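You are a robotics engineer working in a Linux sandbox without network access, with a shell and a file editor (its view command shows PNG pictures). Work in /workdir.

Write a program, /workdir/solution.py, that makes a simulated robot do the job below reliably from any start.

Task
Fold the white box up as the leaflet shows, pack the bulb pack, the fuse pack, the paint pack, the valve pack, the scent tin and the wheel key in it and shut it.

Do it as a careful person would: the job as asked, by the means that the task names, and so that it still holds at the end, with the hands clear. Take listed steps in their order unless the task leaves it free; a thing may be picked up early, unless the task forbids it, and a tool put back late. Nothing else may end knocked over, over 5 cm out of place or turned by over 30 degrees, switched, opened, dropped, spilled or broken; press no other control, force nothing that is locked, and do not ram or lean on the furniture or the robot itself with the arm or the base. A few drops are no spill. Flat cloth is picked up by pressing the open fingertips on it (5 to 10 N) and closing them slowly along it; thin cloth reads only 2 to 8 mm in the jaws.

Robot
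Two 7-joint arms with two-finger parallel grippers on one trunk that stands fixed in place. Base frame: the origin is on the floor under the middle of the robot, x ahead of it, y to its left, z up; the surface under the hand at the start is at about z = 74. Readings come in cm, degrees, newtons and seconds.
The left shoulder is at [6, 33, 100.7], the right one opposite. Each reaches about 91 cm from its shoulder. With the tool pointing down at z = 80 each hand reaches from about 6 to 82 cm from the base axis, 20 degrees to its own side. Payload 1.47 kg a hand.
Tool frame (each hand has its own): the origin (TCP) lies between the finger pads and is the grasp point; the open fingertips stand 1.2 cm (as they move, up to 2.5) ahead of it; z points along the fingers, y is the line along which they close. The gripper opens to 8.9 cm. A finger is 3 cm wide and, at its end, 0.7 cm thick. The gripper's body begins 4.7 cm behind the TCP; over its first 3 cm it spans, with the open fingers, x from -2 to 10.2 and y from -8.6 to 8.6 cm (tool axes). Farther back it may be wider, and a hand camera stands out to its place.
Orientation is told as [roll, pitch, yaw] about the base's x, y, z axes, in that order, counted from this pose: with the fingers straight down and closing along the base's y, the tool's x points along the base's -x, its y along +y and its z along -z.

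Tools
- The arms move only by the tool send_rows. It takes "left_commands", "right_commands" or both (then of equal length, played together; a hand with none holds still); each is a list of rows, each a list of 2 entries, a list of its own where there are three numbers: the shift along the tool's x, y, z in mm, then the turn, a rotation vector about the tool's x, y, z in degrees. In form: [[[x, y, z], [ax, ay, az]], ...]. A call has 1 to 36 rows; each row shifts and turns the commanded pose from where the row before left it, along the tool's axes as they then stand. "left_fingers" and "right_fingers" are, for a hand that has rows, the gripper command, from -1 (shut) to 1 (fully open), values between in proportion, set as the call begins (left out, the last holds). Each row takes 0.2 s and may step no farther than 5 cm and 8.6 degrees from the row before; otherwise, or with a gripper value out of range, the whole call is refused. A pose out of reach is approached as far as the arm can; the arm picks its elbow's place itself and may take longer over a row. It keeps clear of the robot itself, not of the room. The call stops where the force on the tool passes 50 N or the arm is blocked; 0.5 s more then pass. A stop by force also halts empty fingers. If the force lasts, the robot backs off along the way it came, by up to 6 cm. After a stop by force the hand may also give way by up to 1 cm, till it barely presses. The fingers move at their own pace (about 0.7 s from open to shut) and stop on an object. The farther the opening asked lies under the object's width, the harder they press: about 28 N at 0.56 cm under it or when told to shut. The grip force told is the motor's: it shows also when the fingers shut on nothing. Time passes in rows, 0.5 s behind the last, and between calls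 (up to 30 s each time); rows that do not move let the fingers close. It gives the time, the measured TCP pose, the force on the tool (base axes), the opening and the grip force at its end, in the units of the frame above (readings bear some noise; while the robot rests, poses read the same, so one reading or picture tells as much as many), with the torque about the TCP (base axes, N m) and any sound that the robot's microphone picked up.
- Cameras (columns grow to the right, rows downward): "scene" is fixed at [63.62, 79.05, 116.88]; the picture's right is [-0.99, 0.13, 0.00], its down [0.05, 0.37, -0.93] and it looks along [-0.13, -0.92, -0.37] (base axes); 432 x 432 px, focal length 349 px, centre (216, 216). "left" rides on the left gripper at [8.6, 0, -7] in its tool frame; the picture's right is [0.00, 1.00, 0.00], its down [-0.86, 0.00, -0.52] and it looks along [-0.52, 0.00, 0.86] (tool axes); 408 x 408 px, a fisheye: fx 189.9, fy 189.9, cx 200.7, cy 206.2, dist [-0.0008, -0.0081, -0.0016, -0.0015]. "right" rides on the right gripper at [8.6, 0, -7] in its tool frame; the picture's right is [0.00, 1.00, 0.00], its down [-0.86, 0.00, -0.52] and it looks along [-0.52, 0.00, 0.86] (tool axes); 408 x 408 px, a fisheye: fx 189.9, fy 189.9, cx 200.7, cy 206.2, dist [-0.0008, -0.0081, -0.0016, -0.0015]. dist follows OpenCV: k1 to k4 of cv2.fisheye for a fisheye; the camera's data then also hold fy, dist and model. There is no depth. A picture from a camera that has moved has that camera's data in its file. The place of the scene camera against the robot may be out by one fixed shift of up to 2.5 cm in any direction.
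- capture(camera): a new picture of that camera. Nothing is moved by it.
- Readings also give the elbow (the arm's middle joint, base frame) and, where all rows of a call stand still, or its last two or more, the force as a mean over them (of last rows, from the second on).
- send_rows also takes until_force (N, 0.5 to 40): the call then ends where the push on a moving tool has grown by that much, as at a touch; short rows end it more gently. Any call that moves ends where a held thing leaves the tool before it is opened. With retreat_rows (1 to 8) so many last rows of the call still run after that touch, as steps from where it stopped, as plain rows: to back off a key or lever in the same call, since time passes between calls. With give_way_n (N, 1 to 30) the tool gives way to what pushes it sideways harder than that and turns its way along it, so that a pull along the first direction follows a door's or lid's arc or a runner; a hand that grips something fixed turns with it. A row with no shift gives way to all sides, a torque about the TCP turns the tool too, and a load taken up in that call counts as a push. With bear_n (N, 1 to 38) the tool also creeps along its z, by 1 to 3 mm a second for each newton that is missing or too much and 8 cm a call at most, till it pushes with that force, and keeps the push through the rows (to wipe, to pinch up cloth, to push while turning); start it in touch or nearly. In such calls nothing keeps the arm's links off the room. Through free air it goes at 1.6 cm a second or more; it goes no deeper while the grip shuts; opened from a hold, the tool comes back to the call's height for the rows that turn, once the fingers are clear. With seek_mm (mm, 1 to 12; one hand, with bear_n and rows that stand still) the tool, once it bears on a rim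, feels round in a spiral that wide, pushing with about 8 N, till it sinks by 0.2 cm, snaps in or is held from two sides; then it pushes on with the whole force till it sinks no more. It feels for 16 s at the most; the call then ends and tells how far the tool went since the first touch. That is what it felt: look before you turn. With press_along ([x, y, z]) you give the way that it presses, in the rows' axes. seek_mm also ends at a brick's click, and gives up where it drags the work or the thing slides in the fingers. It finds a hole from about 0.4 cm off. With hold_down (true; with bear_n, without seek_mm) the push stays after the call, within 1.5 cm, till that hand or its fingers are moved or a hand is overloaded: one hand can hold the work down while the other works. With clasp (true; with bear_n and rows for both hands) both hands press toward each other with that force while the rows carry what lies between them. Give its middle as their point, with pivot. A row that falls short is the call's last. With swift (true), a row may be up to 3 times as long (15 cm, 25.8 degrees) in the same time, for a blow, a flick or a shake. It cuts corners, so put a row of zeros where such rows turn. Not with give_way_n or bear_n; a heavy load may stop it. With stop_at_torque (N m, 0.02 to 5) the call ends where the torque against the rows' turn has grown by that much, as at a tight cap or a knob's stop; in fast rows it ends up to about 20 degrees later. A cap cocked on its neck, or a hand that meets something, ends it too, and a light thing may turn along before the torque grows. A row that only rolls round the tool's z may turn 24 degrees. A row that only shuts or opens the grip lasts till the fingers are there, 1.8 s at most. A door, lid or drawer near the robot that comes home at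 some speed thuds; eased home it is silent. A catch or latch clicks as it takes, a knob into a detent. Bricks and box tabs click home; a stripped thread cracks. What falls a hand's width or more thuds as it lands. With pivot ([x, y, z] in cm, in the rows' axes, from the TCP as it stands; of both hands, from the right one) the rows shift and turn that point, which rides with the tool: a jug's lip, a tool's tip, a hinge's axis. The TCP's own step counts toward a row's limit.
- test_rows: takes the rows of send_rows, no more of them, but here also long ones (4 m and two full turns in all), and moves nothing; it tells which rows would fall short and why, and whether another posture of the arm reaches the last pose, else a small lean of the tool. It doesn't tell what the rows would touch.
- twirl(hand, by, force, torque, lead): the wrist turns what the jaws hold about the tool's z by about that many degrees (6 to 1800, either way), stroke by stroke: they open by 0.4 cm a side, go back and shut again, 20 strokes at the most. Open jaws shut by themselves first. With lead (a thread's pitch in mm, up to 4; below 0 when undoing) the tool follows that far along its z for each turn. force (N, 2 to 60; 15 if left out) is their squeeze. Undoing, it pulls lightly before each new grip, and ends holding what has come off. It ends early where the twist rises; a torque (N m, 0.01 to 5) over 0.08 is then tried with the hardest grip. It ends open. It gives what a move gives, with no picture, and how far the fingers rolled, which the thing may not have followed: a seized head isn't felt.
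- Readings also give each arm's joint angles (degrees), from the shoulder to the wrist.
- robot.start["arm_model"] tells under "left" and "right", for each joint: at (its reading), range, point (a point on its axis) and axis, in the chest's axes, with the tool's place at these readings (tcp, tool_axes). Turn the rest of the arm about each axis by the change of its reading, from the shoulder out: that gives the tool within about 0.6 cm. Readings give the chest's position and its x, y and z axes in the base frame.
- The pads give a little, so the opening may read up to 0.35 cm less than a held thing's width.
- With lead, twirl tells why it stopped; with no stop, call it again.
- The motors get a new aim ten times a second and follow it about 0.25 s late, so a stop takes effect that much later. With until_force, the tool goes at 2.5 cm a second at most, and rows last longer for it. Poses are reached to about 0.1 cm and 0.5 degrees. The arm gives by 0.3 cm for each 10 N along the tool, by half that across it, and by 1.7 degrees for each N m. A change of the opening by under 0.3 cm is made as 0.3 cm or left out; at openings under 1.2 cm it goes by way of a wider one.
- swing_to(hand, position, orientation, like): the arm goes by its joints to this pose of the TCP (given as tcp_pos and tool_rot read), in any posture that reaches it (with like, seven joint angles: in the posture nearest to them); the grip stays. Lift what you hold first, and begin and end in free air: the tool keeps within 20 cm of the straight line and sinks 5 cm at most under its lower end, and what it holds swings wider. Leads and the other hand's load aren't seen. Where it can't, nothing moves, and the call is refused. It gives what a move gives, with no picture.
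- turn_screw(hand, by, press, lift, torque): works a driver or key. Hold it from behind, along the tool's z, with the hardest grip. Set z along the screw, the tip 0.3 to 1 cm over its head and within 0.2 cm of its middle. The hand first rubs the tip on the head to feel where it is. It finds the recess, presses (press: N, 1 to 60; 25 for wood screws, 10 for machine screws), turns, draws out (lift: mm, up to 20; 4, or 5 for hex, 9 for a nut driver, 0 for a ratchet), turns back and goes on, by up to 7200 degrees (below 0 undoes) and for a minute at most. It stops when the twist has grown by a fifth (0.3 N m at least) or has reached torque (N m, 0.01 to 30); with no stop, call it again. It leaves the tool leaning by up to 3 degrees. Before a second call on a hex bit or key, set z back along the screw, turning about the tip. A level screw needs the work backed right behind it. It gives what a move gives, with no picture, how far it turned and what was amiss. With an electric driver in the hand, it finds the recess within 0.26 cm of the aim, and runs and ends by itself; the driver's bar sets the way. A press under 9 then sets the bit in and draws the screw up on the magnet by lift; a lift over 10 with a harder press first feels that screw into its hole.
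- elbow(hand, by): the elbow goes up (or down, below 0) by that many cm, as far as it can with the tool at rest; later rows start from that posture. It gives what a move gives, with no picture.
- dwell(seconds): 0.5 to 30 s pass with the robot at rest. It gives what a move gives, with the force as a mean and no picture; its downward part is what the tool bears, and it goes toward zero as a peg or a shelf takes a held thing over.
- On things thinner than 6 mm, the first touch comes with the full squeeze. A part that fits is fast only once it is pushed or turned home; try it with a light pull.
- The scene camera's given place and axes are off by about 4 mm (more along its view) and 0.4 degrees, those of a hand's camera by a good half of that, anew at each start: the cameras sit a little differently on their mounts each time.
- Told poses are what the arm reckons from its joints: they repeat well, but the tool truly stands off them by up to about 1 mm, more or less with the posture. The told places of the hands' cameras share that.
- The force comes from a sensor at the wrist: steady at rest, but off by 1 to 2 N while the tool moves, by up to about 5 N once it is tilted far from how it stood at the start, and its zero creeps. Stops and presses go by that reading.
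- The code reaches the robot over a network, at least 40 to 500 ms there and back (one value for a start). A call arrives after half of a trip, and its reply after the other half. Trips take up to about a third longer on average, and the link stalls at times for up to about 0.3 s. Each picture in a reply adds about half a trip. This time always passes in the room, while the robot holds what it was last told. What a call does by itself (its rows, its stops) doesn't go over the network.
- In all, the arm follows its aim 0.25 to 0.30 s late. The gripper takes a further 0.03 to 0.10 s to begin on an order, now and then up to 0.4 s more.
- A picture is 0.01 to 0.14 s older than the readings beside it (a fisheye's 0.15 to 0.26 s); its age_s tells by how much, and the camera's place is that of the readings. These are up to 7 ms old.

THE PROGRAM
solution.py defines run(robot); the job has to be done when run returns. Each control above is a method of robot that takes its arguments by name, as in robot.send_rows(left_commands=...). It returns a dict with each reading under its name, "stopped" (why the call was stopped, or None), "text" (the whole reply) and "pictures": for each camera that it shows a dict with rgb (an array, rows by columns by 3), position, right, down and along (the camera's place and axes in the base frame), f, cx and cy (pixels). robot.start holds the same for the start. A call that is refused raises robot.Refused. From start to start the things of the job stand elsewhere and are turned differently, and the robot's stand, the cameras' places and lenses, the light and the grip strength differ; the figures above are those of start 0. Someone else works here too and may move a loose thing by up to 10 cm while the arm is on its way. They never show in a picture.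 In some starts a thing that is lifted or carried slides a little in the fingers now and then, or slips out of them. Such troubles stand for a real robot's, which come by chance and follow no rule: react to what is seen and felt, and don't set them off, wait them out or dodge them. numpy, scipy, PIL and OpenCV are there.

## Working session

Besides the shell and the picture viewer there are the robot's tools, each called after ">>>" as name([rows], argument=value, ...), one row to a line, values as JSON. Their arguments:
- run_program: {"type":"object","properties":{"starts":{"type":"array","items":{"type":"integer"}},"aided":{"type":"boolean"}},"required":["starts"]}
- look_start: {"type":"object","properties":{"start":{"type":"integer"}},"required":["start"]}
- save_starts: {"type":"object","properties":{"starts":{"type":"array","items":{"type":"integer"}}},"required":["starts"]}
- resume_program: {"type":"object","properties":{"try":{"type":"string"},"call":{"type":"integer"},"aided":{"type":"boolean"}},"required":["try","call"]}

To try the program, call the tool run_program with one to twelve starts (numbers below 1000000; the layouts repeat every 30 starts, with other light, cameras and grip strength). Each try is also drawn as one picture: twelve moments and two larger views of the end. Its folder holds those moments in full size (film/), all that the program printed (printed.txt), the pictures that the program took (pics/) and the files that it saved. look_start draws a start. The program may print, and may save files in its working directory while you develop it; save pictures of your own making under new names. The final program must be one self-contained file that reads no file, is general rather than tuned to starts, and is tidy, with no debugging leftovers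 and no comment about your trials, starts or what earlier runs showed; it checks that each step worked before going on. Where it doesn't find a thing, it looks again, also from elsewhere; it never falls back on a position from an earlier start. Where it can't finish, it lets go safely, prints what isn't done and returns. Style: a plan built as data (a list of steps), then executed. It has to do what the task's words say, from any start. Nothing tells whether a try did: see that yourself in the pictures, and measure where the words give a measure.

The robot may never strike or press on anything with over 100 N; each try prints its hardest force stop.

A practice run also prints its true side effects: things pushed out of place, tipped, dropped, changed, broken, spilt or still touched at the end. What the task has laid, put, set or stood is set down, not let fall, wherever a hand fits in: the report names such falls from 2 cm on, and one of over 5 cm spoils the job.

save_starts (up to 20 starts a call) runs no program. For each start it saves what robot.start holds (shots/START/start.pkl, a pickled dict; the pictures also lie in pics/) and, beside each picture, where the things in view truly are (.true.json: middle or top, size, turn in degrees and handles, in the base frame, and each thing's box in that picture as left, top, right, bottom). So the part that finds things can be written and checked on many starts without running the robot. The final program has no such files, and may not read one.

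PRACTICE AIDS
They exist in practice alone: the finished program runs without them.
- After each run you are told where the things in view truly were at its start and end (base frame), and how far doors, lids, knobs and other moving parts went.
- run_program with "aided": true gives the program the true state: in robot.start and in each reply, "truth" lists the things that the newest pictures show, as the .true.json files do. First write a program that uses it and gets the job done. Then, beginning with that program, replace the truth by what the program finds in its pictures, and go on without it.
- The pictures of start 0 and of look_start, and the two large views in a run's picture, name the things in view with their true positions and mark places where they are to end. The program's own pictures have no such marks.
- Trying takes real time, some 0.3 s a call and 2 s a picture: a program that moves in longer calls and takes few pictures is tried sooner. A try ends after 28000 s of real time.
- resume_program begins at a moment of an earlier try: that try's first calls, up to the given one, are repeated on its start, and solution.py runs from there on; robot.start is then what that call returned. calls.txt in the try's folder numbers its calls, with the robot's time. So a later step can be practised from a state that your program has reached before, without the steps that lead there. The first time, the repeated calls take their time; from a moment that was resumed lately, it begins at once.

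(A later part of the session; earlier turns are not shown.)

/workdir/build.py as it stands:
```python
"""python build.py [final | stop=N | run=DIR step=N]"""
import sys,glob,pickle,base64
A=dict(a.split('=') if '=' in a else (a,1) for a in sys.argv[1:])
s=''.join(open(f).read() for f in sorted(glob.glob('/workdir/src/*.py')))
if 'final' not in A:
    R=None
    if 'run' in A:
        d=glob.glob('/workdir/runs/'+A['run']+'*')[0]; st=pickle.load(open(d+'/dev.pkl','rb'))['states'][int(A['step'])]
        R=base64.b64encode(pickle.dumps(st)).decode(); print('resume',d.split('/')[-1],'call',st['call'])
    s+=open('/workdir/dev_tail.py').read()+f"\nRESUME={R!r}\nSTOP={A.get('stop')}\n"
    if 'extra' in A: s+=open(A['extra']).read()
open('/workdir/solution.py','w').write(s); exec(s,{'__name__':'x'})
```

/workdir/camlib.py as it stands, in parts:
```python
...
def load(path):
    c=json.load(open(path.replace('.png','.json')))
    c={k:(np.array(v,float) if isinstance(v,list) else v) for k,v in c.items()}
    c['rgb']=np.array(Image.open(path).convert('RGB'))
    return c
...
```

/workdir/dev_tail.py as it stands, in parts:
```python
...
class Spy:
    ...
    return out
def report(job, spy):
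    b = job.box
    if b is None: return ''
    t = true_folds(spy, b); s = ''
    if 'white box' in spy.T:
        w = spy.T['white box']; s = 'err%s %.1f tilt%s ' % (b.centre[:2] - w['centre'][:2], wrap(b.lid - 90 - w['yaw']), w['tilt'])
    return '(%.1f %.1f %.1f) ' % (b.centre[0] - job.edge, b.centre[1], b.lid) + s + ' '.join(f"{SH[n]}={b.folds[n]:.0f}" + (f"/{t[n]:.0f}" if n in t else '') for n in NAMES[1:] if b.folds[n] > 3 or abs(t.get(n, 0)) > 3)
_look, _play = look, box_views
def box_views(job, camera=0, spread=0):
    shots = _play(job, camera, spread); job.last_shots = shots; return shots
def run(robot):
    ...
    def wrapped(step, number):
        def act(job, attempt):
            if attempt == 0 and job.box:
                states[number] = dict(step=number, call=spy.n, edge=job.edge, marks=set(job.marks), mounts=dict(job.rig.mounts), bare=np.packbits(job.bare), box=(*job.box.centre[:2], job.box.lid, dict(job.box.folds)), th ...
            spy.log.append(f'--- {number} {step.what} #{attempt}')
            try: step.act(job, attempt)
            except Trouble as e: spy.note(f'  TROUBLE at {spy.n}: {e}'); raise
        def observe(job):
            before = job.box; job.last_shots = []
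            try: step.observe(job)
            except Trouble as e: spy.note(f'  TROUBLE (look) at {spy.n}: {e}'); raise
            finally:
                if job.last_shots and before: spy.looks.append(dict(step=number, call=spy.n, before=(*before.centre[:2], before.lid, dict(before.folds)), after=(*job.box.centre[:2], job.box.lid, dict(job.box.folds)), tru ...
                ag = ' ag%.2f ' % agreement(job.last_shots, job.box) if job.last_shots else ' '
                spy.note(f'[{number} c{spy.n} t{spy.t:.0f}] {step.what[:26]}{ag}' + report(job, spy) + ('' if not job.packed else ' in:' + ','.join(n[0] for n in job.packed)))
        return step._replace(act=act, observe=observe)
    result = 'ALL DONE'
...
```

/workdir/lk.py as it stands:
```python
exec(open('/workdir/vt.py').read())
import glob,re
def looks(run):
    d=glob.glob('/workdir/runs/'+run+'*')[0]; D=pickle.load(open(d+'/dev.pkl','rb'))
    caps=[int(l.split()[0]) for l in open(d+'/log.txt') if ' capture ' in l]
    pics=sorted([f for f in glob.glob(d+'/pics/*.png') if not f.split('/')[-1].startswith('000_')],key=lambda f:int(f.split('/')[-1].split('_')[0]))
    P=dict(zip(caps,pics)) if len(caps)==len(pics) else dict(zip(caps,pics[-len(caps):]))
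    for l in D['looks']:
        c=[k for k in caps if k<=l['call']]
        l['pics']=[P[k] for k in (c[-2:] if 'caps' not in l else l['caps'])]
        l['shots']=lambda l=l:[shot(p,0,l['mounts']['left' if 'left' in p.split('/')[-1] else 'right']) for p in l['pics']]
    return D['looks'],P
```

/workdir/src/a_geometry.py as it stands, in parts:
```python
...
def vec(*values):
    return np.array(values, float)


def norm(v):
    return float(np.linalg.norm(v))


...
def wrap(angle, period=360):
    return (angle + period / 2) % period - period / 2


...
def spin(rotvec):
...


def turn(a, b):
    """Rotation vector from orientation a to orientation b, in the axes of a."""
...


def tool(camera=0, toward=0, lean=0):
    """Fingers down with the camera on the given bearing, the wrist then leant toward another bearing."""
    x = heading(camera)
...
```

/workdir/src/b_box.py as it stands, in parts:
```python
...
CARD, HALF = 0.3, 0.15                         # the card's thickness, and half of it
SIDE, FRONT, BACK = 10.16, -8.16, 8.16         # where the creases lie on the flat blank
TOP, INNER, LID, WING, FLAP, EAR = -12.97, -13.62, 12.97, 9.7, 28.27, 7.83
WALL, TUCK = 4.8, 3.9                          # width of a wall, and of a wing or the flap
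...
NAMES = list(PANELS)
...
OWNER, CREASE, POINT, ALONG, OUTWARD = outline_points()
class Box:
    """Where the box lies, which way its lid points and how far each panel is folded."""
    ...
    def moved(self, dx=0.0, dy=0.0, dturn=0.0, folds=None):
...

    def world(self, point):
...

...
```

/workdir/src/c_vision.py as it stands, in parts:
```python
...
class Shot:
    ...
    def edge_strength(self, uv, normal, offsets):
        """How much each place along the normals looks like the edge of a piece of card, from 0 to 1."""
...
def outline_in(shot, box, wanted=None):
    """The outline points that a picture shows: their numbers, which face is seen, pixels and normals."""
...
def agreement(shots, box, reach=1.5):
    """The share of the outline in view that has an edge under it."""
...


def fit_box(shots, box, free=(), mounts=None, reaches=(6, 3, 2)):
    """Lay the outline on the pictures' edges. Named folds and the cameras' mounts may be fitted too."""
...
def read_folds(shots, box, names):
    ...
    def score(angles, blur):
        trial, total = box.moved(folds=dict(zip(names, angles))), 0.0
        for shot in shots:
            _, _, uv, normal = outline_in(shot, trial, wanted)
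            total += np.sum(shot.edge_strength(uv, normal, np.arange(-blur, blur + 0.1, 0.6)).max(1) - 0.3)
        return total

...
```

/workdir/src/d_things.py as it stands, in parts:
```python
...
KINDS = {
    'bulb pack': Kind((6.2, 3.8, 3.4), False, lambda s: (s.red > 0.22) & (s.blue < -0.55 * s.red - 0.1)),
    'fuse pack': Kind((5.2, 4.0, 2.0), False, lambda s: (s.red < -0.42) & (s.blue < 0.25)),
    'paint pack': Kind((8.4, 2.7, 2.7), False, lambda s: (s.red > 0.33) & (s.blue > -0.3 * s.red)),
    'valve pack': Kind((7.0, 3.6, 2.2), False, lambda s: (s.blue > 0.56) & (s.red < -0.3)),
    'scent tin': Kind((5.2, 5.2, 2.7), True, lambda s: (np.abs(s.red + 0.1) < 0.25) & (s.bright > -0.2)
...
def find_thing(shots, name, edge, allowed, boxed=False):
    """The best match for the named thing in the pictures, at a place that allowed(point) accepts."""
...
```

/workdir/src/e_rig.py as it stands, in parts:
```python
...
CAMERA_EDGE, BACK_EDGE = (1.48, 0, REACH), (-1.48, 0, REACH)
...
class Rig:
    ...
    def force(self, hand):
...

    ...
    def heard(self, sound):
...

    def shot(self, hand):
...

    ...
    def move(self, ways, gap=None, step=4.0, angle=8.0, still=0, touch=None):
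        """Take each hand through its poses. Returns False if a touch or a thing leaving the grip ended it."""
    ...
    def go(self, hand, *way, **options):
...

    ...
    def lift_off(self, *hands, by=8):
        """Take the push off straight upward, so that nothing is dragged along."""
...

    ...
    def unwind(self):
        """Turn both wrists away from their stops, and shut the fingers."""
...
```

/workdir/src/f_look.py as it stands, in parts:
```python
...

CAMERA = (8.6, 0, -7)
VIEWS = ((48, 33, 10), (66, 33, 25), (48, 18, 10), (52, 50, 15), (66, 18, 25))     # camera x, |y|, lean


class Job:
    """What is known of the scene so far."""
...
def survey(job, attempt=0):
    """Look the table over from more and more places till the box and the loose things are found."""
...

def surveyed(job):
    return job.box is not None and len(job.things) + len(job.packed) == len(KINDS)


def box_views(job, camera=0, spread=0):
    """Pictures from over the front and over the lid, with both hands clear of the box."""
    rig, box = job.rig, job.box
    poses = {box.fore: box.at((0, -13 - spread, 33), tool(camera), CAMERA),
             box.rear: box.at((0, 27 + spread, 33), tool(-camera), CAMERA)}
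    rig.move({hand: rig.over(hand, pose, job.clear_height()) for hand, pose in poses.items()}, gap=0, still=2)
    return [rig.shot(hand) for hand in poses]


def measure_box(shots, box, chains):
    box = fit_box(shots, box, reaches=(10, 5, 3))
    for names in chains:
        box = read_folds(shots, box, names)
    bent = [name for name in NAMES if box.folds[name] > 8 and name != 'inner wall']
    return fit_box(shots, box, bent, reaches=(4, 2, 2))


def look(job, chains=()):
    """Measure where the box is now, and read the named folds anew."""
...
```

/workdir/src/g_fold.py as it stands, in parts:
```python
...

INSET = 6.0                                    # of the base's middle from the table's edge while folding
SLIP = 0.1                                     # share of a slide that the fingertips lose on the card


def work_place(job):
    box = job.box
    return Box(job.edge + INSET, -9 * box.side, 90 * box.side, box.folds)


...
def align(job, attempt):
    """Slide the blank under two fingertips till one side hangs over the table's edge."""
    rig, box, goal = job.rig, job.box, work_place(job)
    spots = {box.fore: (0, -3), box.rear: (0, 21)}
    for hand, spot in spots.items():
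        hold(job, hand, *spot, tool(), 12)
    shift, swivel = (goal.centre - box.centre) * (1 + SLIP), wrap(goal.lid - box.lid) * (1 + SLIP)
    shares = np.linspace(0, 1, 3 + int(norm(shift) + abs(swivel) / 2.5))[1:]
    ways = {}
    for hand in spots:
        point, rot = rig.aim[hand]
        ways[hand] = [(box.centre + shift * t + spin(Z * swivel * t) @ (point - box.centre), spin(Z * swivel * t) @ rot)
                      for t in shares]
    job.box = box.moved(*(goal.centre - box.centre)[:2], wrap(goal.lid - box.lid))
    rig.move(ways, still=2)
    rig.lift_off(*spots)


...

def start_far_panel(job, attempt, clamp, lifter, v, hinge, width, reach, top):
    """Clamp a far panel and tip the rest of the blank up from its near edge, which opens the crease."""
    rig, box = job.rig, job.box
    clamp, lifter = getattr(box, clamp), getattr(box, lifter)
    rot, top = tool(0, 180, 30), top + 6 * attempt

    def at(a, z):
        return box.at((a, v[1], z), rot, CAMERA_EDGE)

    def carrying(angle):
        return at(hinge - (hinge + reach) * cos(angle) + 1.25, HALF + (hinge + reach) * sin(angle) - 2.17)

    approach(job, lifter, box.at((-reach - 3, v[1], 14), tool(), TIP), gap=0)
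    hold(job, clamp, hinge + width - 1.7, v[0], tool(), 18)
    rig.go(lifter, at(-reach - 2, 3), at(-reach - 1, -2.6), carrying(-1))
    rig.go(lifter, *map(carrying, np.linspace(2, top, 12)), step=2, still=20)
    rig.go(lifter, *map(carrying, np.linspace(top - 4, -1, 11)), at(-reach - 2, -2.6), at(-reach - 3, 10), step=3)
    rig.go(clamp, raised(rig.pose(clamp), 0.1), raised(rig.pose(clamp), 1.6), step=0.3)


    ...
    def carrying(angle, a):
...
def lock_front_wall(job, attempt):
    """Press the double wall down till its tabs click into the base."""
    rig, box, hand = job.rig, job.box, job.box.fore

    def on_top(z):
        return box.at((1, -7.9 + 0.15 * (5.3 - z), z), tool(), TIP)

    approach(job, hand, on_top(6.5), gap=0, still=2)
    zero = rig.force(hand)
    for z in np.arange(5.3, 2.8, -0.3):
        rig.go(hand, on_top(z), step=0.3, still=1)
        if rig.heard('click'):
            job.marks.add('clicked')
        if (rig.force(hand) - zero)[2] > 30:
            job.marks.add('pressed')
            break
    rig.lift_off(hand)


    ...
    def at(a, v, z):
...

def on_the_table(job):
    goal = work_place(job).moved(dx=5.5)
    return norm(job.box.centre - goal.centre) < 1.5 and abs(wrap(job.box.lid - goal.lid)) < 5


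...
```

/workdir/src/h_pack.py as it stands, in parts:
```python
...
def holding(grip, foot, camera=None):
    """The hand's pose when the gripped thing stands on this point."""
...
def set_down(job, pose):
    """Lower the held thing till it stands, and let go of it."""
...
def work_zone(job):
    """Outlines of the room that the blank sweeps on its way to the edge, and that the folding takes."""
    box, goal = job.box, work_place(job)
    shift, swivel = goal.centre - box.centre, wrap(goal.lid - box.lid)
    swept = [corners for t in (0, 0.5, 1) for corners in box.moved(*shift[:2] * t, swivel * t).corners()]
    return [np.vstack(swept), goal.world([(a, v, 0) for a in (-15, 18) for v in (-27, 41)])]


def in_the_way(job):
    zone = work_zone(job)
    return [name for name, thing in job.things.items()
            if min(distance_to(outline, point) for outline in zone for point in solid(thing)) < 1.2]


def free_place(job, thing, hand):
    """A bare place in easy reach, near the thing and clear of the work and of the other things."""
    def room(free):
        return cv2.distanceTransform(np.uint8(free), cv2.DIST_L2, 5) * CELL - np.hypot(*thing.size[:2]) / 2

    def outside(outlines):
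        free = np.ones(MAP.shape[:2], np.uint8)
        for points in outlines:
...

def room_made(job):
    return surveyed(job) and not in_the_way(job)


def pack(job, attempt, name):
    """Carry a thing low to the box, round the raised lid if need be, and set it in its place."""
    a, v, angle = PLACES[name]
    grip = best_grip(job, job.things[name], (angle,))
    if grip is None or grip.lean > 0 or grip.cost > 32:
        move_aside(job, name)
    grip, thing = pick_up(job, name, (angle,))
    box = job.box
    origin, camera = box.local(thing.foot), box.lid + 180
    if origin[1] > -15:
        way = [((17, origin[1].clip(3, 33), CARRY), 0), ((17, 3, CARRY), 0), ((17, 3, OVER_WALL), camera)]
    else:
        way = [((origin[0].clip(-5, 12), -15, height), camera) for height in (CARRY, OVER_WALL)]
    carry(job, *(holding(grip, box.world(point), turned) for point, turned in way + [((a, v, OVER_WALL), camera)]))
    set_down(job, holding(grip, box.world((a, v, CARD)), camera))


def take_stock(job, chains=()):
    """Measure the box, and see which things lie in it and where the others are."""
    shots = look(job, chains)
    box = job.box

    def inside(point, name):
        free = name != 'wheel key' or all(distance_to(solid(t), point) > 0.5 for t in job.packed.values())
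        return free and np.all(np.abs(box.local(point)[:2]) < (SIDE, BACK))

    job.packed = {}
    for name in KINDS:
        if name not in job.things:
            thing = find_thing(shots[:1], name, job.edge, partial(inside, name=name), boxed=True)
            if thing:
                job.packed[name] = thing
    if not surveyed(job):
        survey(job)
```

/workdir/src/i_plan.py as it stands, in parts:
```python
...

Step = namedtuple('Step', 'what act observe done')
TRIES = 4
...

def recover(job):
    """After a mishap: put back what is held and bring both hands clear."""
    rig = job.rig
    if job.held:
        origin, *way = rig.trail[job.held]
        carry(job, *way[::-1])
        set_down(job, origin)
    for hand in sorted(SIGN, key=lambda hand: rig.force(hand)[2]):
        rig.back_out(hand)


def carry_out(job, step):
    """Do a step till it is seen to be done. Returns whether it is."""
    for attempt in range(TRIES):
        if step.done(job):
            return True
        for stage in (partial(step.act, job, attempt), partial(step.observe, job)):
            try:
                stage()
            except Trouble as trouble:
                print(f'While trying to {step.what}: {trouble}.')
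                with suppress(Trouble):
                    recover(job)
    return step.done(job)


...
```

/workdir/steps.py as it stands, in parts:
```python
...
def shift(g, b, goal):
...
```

View /workdir/tmp/m.png

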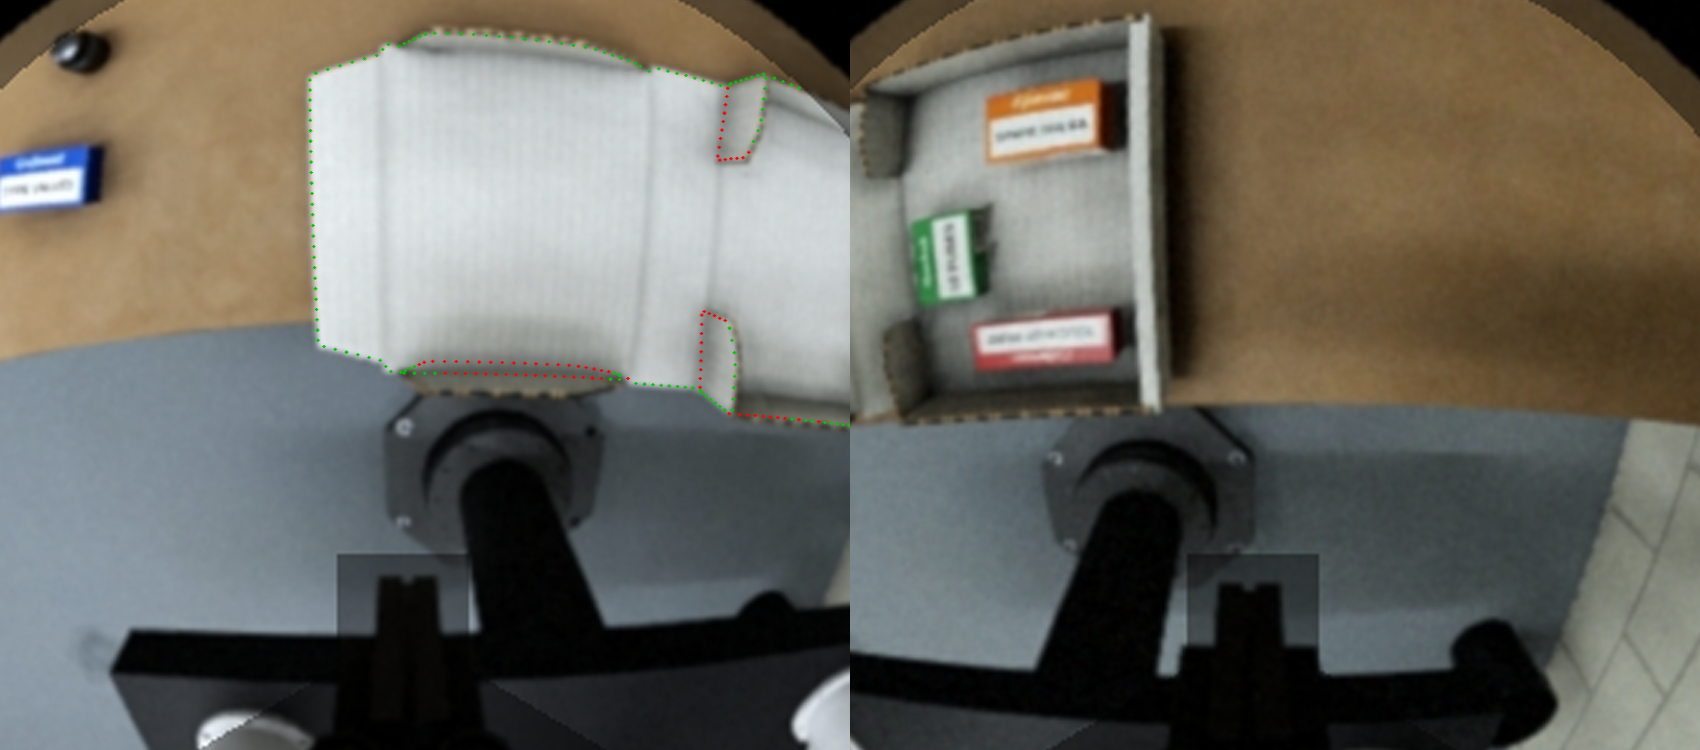

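```bash
cd /workdir && python - <<'E'
exec(open('/workdir/lk.py').read())
Ls,P=looks('047_start1')
x=shot(P[401])
np.set_printoptions(precision=2,linewidth=220)
r=slice(134,160,2); c=slice(104,162,5)
print(x.red[r,c]);print(x.blue[r,c]);print(x.bright[r,c][::2])
for n in KINDS: print(n,KINDS[n].colour(x)[60:170,60:170].sum(),find_thing([x],n,46.1,lambda p:abs(p[0]-57.9)<10 and abs(p[1]+9)<8,True))
E
```

```text
[[-0.36 -0.27 -0.26 -0.27 -0.23 -0.23 -0.23 -0.21 -0.2  -0.17 -0.2  -0.25]
 [-0.26 -0.26 -0.27 -0.24 -0.23 -0.24 -0.1  -0.04  0.02  0.05  0.06 -0.23]
 [-0.25 -0.24 -0.22 -0.19 -0.12 -0.09  0.11  0.07  0.03 -0.01  0.49 -0.21]
 [-0.25 -0.11 -0.04 -0.04 -0.05 -0.12 -0.12 -0.16 -0.19 -0.16  0.49 -0.19]
 [-0.24  0.01 -0.13 -0.17 -0.19 -0.21 -0.22 -0.23 -0.24 -0.21  0.4  -0.21]
 [-0.21 -0.06 -0.23 -0.23 -0.23 -0.24 -0.26 -0.24 -0.25 -0.21  0.31 -0.24]
 [-0.23 -0.05 -0.25 -0.25 -0.24 -0.23 -0.23 -0.23 -0.22 -0.19  0.32 -0.23]
 [-0.24 -0.01 -0.23 -0.21 -0.2  -0.18 -0.16 -0.14 -0.08 -0.03  0.46 -0.21]
 [-0.25  0.15 -0.07 -0.02 -0.04 -0.01 -0.02  0.08  0.24  0.26  0.45 -0.24]
 [-0.25  0.41  0.42  0.34  0.03  0.04  0.02  0.16  0.29  0.3   0.29 -0.28]
 [-0.26  0.45  0.58  0.46  0.26  0.23  0.17  0.17  0.18  0.16 -0.06 -0.24]
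 [-0.27  0.24  0.38  0.26  0.13  0.04 -0.06 -0.14 -0.18 -0.19 -0.24 -0.25]
 [-0.25 -0.17 -0.14 -0.18 -0.22 -0.22 -0.24 -0.25 -0.24 -0.25 -0.23 -0.25]]
[[0.28 0.34 0.34 0.32 0.33 0.33 0.33 0.32 0.32 0.33 0.34 0.32]
 [0.36 0.35 0.33 0.32 0.31 0.3  0.31 0.31 0.32 0.32 0.31 0.32]
 [0.35 0.34 0.33 0.31 0.32 0.33 0.31 0.34 0.36 0.37 0.31 0.32]
 [0.34 0.35 0.33 0.35 0.36 0.38 0.38 0.37 0.38 0.39 0.42 0.37]
 [0.35 0.37 0.38 0.38 0.38 0.38 0.39 0.39 0.39 0.38 0.39 0.32]
 [0.35 0.37 0.38 0.38 0.38 0.39 0.38 0.39 0.39 0.37 0.38 0.31]
 [0.35 0.37 0.37 0.38 0.39 0.39 0.38 0.38 0.39 0.38 0.35 0.34]
 [0.32 0.36 0.37 0.38 0.38 0.38 0.38 0.37 0.39 0.39 0.36 0.32]
 [0.34 0.38 0.38 0.37 0.38 0.38 0.37 0.37 0.4  0.38 0.37 0.34]
 [0.33 0.37 0.36 0.36 0.36 0.38 0.36 0.37 0.38 0.37 0.36 0.34]
 [0.32 0.38 0.39 0.37 0.37 0.37 0.35 0.37 0.36 0.35 0.34 0.37]
 [0.31 0.33 0.36 0.35 0.36 0.36 0.37 0.35 0.35 0.37 0.35 0.37]
 [0.33 0.31 0.34 0.35 0.36 0.37 0.38 0.33 0.37 0.35 0.36 0.34]]
[[ 0.07  0.23  0.18  0.07  0.15  0.2   0.23  0.21  0.22  0.14  0.07 -0.06]
 [ 0.24  0.31  0.2   0.07  0.17  0.24 -0.11  0.01  0.17  0.33 -1.37 -0.68]
 [ 0.25  0.34  0.63  0.77  0.81  0.8   0.81  0.77  0.74  0.83 -0.99 -1.07]
 [ 0.19  0.52  0.58  0.63  0.77  0.75  0.81  0.82  0.81  0.81 -0.73 -1.14]
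 [ 0.13  0.21  0.63  0.53  0.51  0.43  0.5   0.4   0.17  0.15 -0.66 -0.16]
 [-0.01 -0.3  -0.26 -0.15  0.02 -0.    0.01 -0.09 -0.18 -0.2  -0.25 -0.1 ]
 [-0.17 -0.32 -0.38 -0.45 -0.42 -0.41 -0.38 -0.31 -0.3  -0.31 -0.26 -0.3 ]]
bulb pack 122 Thing(name='bulb pack', foot=array([ 64.56, -12.27,  74.3 ]), yaw=np.float64(62.11467834405015), size=(3.8, 3.4, 6.2), merit=np.float64(0.8336312067759731))
fuse pack 377 Thing(name='fuse pack', foot=array([56.86, -4.05, 74.3 ]), yaw=np.float64(2.220651515949334), size=(5.2, 4.0, 2.0), merit=np.float64(1.0))
paint pack 126 None
valve pack 0 None
scent tin 0 None
wheel key 1560 Thing(name='wheel key', foot=array([67.33, -1.19, 74.3 ]), yaw=np.float64(16.525310757786173), size=(2.8, 2.8, 3.6), merit=np.float64(0.9352226720647774))
```

```bash
cd /workdir && cat > tmp/x_body.py <<'E'

def run(robot):
    job = Job(robot); rig = job.rig; rig.unwind(); out = []
    for hand in ('right',):
        rig.go(hand, (vec(35, -6, 90), tool(0, 180, 10)))
        rig.go('left', (vec(40, 35, 95), tool()))
        def ok(tip, lean, toward=180):
            rot = tool(0, toward, lean); p = vec(*tip) - rot @ vec(*CAMERA_EDGE); p0, r0 = rig.aim[hand]
            r = robot.test_rows(**{hand + '_commands': [[(10 * (p - p0) @ r0).tolist(), turn(r0, rot).tolist()]]})
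            return r['text']
        out.append(ok((20, 6, 72), 30)); out.append(ok((30, 6, 72), 30))
        for y in (12, 6, 0, -6, -12):
            for z in (72, 80):
                line = f'y{y} z{z}: '
                for lean in (15, 22, 30, 38):
                    lo, hi = 10, 34
                    for _ in range(5):
                        m = (lo + hi) / 2
                        t = ok((m, y, z), lean)
                        if 'short' in t and 'would' in t or 'out of reach' in t: lo = m
                        else: hi = m
                    line += f' L{lean}:{hi:.1f}'
                out.append(line)
    print('\n'.join(o[:300] for o in out))
E
python build.py extra=tmp/x_body.py; python -c "
import pickle;L=pickle.load(open('/workdir/layouts.pkl','rb'));print(sorted((e,s) for s,(e,T) in L.items()))"
```

```text
[(np.float64(31.0), 25), (np.float64(31.25), 14), (np.float64(31.25), 19), (np.float64(34.75), 20), (np.float64(35.25), 29), (np.float64(35.75), 17), (np.float64(35.75), 18), (np.float64(36.0), 0), (np.float64(36.0), 12), (np.float64(36.25), 4), (np.float64(36.25), 10), (np.float64(36.5), 5), (np.float64(36.5), 7), (np.float64(36.5), 13), (np.float64(40.25), 21), (np.float64(40.25), 26), (np.float64(40.25), 27), (np.float64(40.5), 15), (np.float64(40.75), 11), (np.float64(40.75), 22), (np.float64(40.75), 28), (np.float64(41.0), 2), (np.float64(41.0), 6), (np.float64(41.0), 9), (np.float64(41.0), 16), (np.float64(41.25), 23), (np.float64(41.25), 24), (np.float64(44.75), 3), (np.float64(45.25), 8), (np.float64(46.25), 1)]
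```

>>> run_program(starts=[14])

```text
start 14: the program ran to its end; ended at 40 s after 205 calls; force stops 0; side effects: none; picture: runs/048_start14/film.png
truly, at the start (base frame, cm): white box middle [50.1, 5.3, 74.1], turned 178.0 degrees; bulb pack middle [66.3, -34.0, 75.7], turned -81.0 degrees; white box inside top [50.1, 5.1, 74.3], turned 178.0 degrees; fuse pack middle [52.0, -43.1, 75.0], turned -97.0 degrees; paint pack middle [40.9, -45.3, 75.3], turned 106.0 degrees; valve pack middle [43.5, 29.8, 75.1], turned -173.0 degrees; scent tin middle [57.1, 46.4, 75.3], turned 168.0 degrees; wheel key middle [37.7, 37.2, 75.8], turned -81.0 degrees; white box right lid wing middle [38.0, -15.3, 74.1], turned to 0.0 degrees (shut 90.0, open 0.0); white box lid middle [49.5, -15.4, 74.1], turned to 0.0 degrees (shut 90.0, open 0.0); white box lid flap middle [49.2, -25.0, 74.1], turned to 0.0 degrees (shut 90.0, open 0.0); white box right front ear middle [37.9, 16.4, 74.1], turned to -0.0 degrees (shut 90.0, open 0.0); white box inner wall middle [50.6, 21.3, 74.1], turned to 0.0 degrees (shut 90.0, open 0.0); white box wall top middle [50.5, 18.6, 74.1], turned to -0.0 degrees (shut 90.0, open 0.0); white box right back ear middle [37.3, -4.9, 74.1], turned to 0.0 degrees (shut 90.0, open 0.0); white box back wall middle [49.8, -5.3, 74.1], turned to -0.0 degrees (shut 90.0, open 0.0)
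truly, at the end (base frame, cm): white box middle [50.1, 5.3, 74.1], turned 178.0 degrees; bulb pack middle [66.3, -34.0, 75.7], turned -81.0 degrees; white box inside top [50.1, 5.1, 74.3], turned 178.0 degrees; fuse pack middle [52.0, -43.1, 75.0], turned -97.0 degrees; paint pack middle [40.9, -45.3, 75.3], turned 106.0 degrees; valve pack middle [43.5, 29.8, 75.1], turned -173.0 degrees; scent tin middle [57.1, 46.4, 75.3], turned 168.0 degrees; wheel key middle [37.7, 37.2, 75.8], turned -81.0 degrees; white box right back ear middle [37.3, -4.9, 74.1], turned to 0.0 degrees (shut 90.0, open 0.0); white box right lid wing middle [38.0, -15.3, 74.1], turned to 0.0 degrees (shut 90.0, open 0.0); white box right side middle [37.6, 5.6, 74.1], turned to 0.0 degrees (shut 90.0, open 0.0); white box back wall middle [49.8, -5.3, 74.1], turned to -0.0 degrees (shut 90.0, open 0.0); white box lid middle [49.5, -15.4, 74.1], turned to 0.0 degrees (shut 90.0, open 0.0); white box inner wall middle [50.6, 21.3, 74.1], turned to 0.0 degrees (shut 90.0, open 0.0); white box right front ear middle [37.9, 16.4, 74.1], turned to -0.0 degrees (shut 90.0, open 0.0); white box lid flap middle [49.2, -25.0, 74.1], turned to 0.0 degrees (shut 90.0, open 0.0)
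truly, parts that move: white box right lid wing turns from 90 (shut) to 0 (open) degrees: 0 at the start, 0 to 0 on the way, 0 at the end; white box lid turns from 90 (shut) to 0 (open) degrees: 0 at the start, 0 to 0 on the way, 0 at the end; white box lid flap turns from 90 (shut) to 0 (open) degrees: 0 at the start, 0 to 0 on the way, 0 at the end; white box right front ear turns from 90 (shut) to 0 (open) degrees: -0 at the start, -0 to -0 on the way, -0 at the end; white box inner wall turns from 90 (shut) to 0 (open) degrees: 0 at the start, 0 to 0 on the way, 0 at the end; white box wall top turns from 90 (shut) to 0 (open) degrees: -0 at the start, -0 to -0 on the way, -0 at the end; white box right back ear turns from 90 (shut) to 0 (open) degrees: 0 at the start, 0 to 0 on the way, 0 at the end; white box back wall turns from 90 (shut) to 0 (open) degrees: -0 at the start, -0 to -0 on the way, -0 at the end
right hand would fall short: row 1 (row 1: the arm would meet the robot's body; short by 1.3 cm and 1.0 degrees; no clear posture reaches the last pose from here)
every row is in reach
y12 z72:  L15:20.5 L22:20.5 L30:21.2 L38:22.0
y12 z80:  L15:10.8 L22:10.8 L30:10.8 L38:10.8
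y6 z72:  L15:20.5 L22:20.5 L30:21.2 L38:22.0
y6 z80:  L15:10.8 L22:10.8 L30:10.8 L38:12.2
y0 z72:  L15:20.5 L22:20.5 L30:21.2 L38:22.0
y0 z80:  L15:10.8 L22:10.8 L30:12.2 L38:15.2
y-6 z72:  L15:20.5 L22:20.5 L30:21.2 L38:22.0
y-6 z80:  L15:10.8 L22:10.8 L30:10.8 L38:11.5
y-12 z72:  L15:20.5 L22:20.5 L30:21.2 L38:22.0
y-12 z80:  L15:10.8 L22:10.8 L30:10.8 L38:10.8
```

```bash
cd /workdir && python - <<'E'
p='src/g_fold.py'; s=open(p).read()
s=s.replace('''INSET = 6.0                                    # of the base's middle from the table's edge while folding
SLIP = 0.1                                     # share of a slide that the fingertips lose on the card


def work_place(job):
    box = job.box
    return Box(job.edge + INSET, -9 * box.side, 90 * box.side, box.folds)
''','''SLIP, FLEX = 0.13, 0.55                        # what the fingertips lose of a slide: a share, and a length


def work_place(job):
    """Where the blank is folded: one side over the table's edge, with room for a finger before the robot's stand."""
    box = job.box
    return Box(max(job.edge + 6, 37.4), -9 * box.side, 90 * box.side, box.folds)
''')
a=s.index("    shift, swivel = (goal.centre - box.centre) * (1 + SLIP)"); b=s.index("def start_far_panel")
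s=s[:a]+'''    shift, swivel = goal.centre - box.centre, wrap(goal.lid - box.lid)
    shares = np.linspace(0, 1 + SLIP, 3 + int(norm(shift) + abs(swivel) / 2.5))[1:]
    ways = {hand: [] for hand in spots}
    for hand, share in product(spots, shares):
        (point, rot), turned = rig.aim[hand], spin(Z * swivel * share)
        slide = box.centre + shift * share + turned @ (point - box.centre) - point
        ways[hand].append((point + slide * (1 + FLEX / (norm(slide) + 0.15)), turned @ rot))
    job.box = box.moved(*shift[:2], swivel)
    rig.move(ways, still=2)
    rig.lift_off(*spots)


def aligned(job, attempt):
    off = job.box.world([(0, -15, 0), (0, 31, 0)]) - work_place(job).centre
    return np.abs(off[:, 0]).max() < 0.65 + 0.1 * attempt and abs(job.box.centre[1] - work_place(job).centre[1]) < 2.5


'''+s[b:]
s=s.replace('''    rig.go(lifter, at(-reach - 2, 3), at(-reach - 1, -2.6), carrying(-1))
''','''    way_in = [at(-reach - 3, 10), at(-reach - 2.6, 3), at(-reach + 0.6, -2.6)]
    rig.go(lifter, *way_in, carrying(-1), step=2)
''').replace('''at(-reach - 2, -2.6), at(-reach - 3, 10), step=3)''','''*way_in[::-1], step=3)''')
s=s.replace("def on_the_table(job):","def on_the_table(job, attempt):")
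open(p,'w').write(s)

p='src/c_vision.py'; s=open(p).read()
s=s.replace('''            _, _, uv, normal = outline_in(shot, trial, wanted)
            total += np.sum(shot.edge_strength(uv, normal, np.arange(-blur, blur + 0.1, 0.6)).max(1) - 0.3)
''','''            index, _, uv, normal = outline_in(shot, trial, wanted)
            strength = shot.edge_strength(uv, normal, np.arange(-blur, blur + 0.1, 0.6)).max(1)
            total += np.sum(strength[CREASE[index] != wanted[0]] - 0.3)
''')
open(p,'w').write(s)

p='src/f_look.py'; s=open(p).read()
s=s.replace('''    poses = {box.fore: box.at((0, -13 - spread, 33), tool(camera), CAMERA),
''','''    front = (0, -2 - spread, 24) if 'locked' in job.marks else (0, -13 - spread, 33)
    poses = {box.fore: box.at(front, tool(camera), CAMERA),
''')
s=s.replace('''    bent = [name for name in NAMES if box.folds[name] > 8 and name != 'inner wall']
''','''    bent = [name for name in NAMES if box.folds[name] > 8 and not (name in ROLLED and box.folds['inner wall'])]
''')
s=s.replace('''CAMERA = (8.6, 0, -7)
''','''CAMERA = (8.6, 0, -7)
ROLLED = dict.fromkeys(('front wall', 'wall top', 'inner wall', 'far side', 'near side', 'far front ear',
                        'near front ear'), 90.0)
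''')
s=s.replace("def surveyed(job):","def surveyed(job, attempt=0):")
open(p,'w').write(s)

p='src/g_fold.py'; s=open(p).read()
s=s.replace('''        if rig.heard('click'):
            job.marks.add('clicked')
        if (rig.force(hand) - zero)[2] > 30:
            job.marks.add('pressed')
            break
''','''        if rig.heard('click'):
            job.marks.add('clicked')
        if (rig.force(hand) - zero)[2] > 30:
            job.marks.add('locked')
            break
''')
open(p,'w').write(s)

p='src/h_pack.py'; s=open(p).read()
s=s.replace("def room_made(job):","def room_made(job, attempt):")
s=s.replace('''    set_down(job, holding(grip, box.world((a, v, CARD)), camera))
''','''    set_down(job, holding(grip, box.world((a, v, CARD)), camera))
    job.packed[name] = thing._replace(foot=box.world((a, v, CARD)), yaw=thing.yaw + camera - grip.camera)
''')
a=s.index("    box = job.box\n\n    def inside"); b=s.index("    if not surveyed(job):\n        survey(job)")
s=s[:a]+s[b:]
open(p,'w').write(s)

p='src/i_plan.py'; s=open(p).read()
a=s.index("Step = namedtuple"); b=s.index("def recover")
s=s[:a]+'''Step = namedtuple('Step', 'what act observe done needs', defaults=[None])
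TRIES = 4


def folding(what, act, folds, needs=None, **settings):
    """A step that is done when the cameras see each named fold at its angle or more."""
    chains = [{'wall top': ('front wall', 'wall top'), 'front wall': ('front wall', 'wall top'),
               'lid': ('back wall', 'lid')}.get(name, (name,)) for name in folds]
    return Step(what, partial(act, **settings), partial(look, chains=list(dict.fromkeys(chains))),
                lambda job, attempt: all(job.box.folds[name] >= least for name, least in folds.items()), needs)


def packing(name):
    return Step(f'pack the {name}', partial(pack, name=name), take_stock, lambda job, attempt: name in job.packed, FIND)


def marked(mark):
    return lambda job, attempt: mark in job.marks


def restock(job):
    if not surveyed(job):
        survey(job)


def look_at_front(job):
    """The double wall is taken as rolled if that fits the pictures better than any loose fold."""
    shots = look(job)
    rolled = fit_box(shots, job.box.moved(folds=ROLLED), reaches=(4, 2, 2))
    loose = measure_box(shots, job.box.moved(folds={'inner wall': 0}), [('front wall', 'wall top')])
    job.box = max(rolled, loose, key=lambda box: agreement(shots, box))


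FIND = Step('find the box and the things', survey, lambda job: None, surveyed)
ALIGN = Step("lay the blank along the table's edge", align, look, aligned)
START_SIDE = folding('start the far side', start_far_panel, {'far side': 11}, ALIGN,
                     clamp='fore', lifter='rear', v=(-1, 3), hinge=SIDE, width=WALL, reach=14.95, top=50)
START_WING = folding('start the far wing', start_far_panel, {'far wing': 12}, ALIGN,
                     clamp='rear', lifter='fore', v=(22, 20), hinge=WING, width=TUCK, reach=13.6, top=54)
START_BACK = folding('start the back wall', start_back_wall, {'back wall': 13}, ALIGN)
PLAN = [
    FIND,
    Step('make room for the folding', make_room, restock, room_made),
    Step('true up the cameras', calibrate, lambda job: None, marked('calibrated'), ALIGN),
    folding('fold the far side up', fold_far_panel, {'far side': 70}, START_SIDE, name='far side', holder='rear',
            pin=(-1, 1, tool(60, 120, 20), 25), v=0, width=WALL, top=140, limit=10, seconds=20),
    folding('fold the near side up', fold_near_panel, {'near side': 70}, ALIGN, name='near side',
            pin=(2, -1, tool(0, -70, 20), 25), v=2, width=WALL, top=140, limit=10, seconds=20),
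    folding('turn the back ears in', fold_ears, {'far back ear': 70, 'near back ear': 70},
            which='back', least=70, top=145, seconds=5),
    folding('turn the front ears in', fold_ears, {'far front ear': 62, 'near front ear': 62},
            which='front', least=62, top=140, seconds=2),
    folding('crease the top of the front wall', crease_wall_top, {'wall top': 42}, ALIGN),
    folding('raise the front wall', raise_front_wall, {'front wall': 35}, ALIGN),
    Step('roll the front wall over the ears', roll_front_wall, look_at_front,
         lambda job, attempt: job.box.folds['inner wall'] > 80),
    Step('lock the front wall', lock_front_wall, look, marked('locked')),
    folding('fold the far wing in', fold_far_panel, {'far wing': 84}, START_WING, name='far wing', holder='fore',
            pin=(-1, 21, tool(-60, -120, 20), 28), v=21.5, width=TUCK, top=153, limit=16, seconds=12),
    folding('fold the near wing in', fold_near_panel, {'near wing': 84}, ALIGN, name='near wing',
            pin=(1, 21, tool(0, -80, 25), 28), v=23, width=TUCK, top=153, limit=16, seconds=12),
    folding('fold the flap in', fold_flap, {'flap': 40}, ALIGN),
    folding('raise the back wall', raise_back_wall, {'back wall': 34}, START_BACK),
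    Step('pull the box onto the table', pull_onto_table, look, on_the_table),
    *map(packing, KINDS),
    folding('shut the lid', shut_lid, {'lid': 84}),
]


'''+s[b:]
s=s.replace('''        if step.done(job):
            return True
''','''        if step.done(job, attempt):
            return True
        if step.needs and not carry_out(job, step.needs):
            return False
''').replace("    return step.done(job)\n","    return step.done(job, TRIES)\n")
open(p,'w').write(s)

p='dev_tail.py'; s=open(p).read()
s=s.replace("        return step._replace(act=act, observe=observe)","        return step._replace(act=act, observe=observe, needs=step.needs and wrapped(step.needs, number))")
s=s.replace("if attempt == 0 and job.box:","if number not in states and job.box:")
s=s.replace("spy.looks.append(dict(step=number,","spy.looks.append(dict(step=number, what=step.what, caps=job.last_caps, packed=[tuple(t) for t in job.packed.values()],")
s=s.replace("job.last_shots = shots; return shots","job.last_shots = shots; job.last_caps = [job.rig.robot.n - 1, job.rig.robot.n]; return shots")
s=s.replace("{step.what[:26]}","{step.what[:20]}")
s=s.replace("if b.folds[n] > 3 or abs(t.get(n, 0)) > 3)","if (b.folds[n] > 3 or abs(t.get(n, 0)) > 3) and changed(n, b.folds[n], t.get(n)))")
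s=s.replace("def report(job, spy):","""_last = {}
def changed(n, seen, true):
    old = _last.get(n, (0, 0)); new = (seen, old[1] if true is None else true)
    if abs(new[0] - old[0]) > 3 or abs(new[1] - old[1]) > 3: _last[n] = new; return True
def report(job, spy):""")
s=s.replace("s = 'err%s %.1f tilt%s ' % (b.centre[:2] - w['centre'][:2], wrap(b.lid - 90 - w['yaw']), w['tilt'])","e = b.centre[:2] - w['centre'][:2]; s = 'ERR%s %.1f tilt%s ' % (e, wrap(b.lid - 90 - w['yaw']), w['tilt']) if norm(e) > 0.25 or w['tilt'] else ''")
open(p,'w').write(s)
E
python build.py
```

```text
(no output)
```

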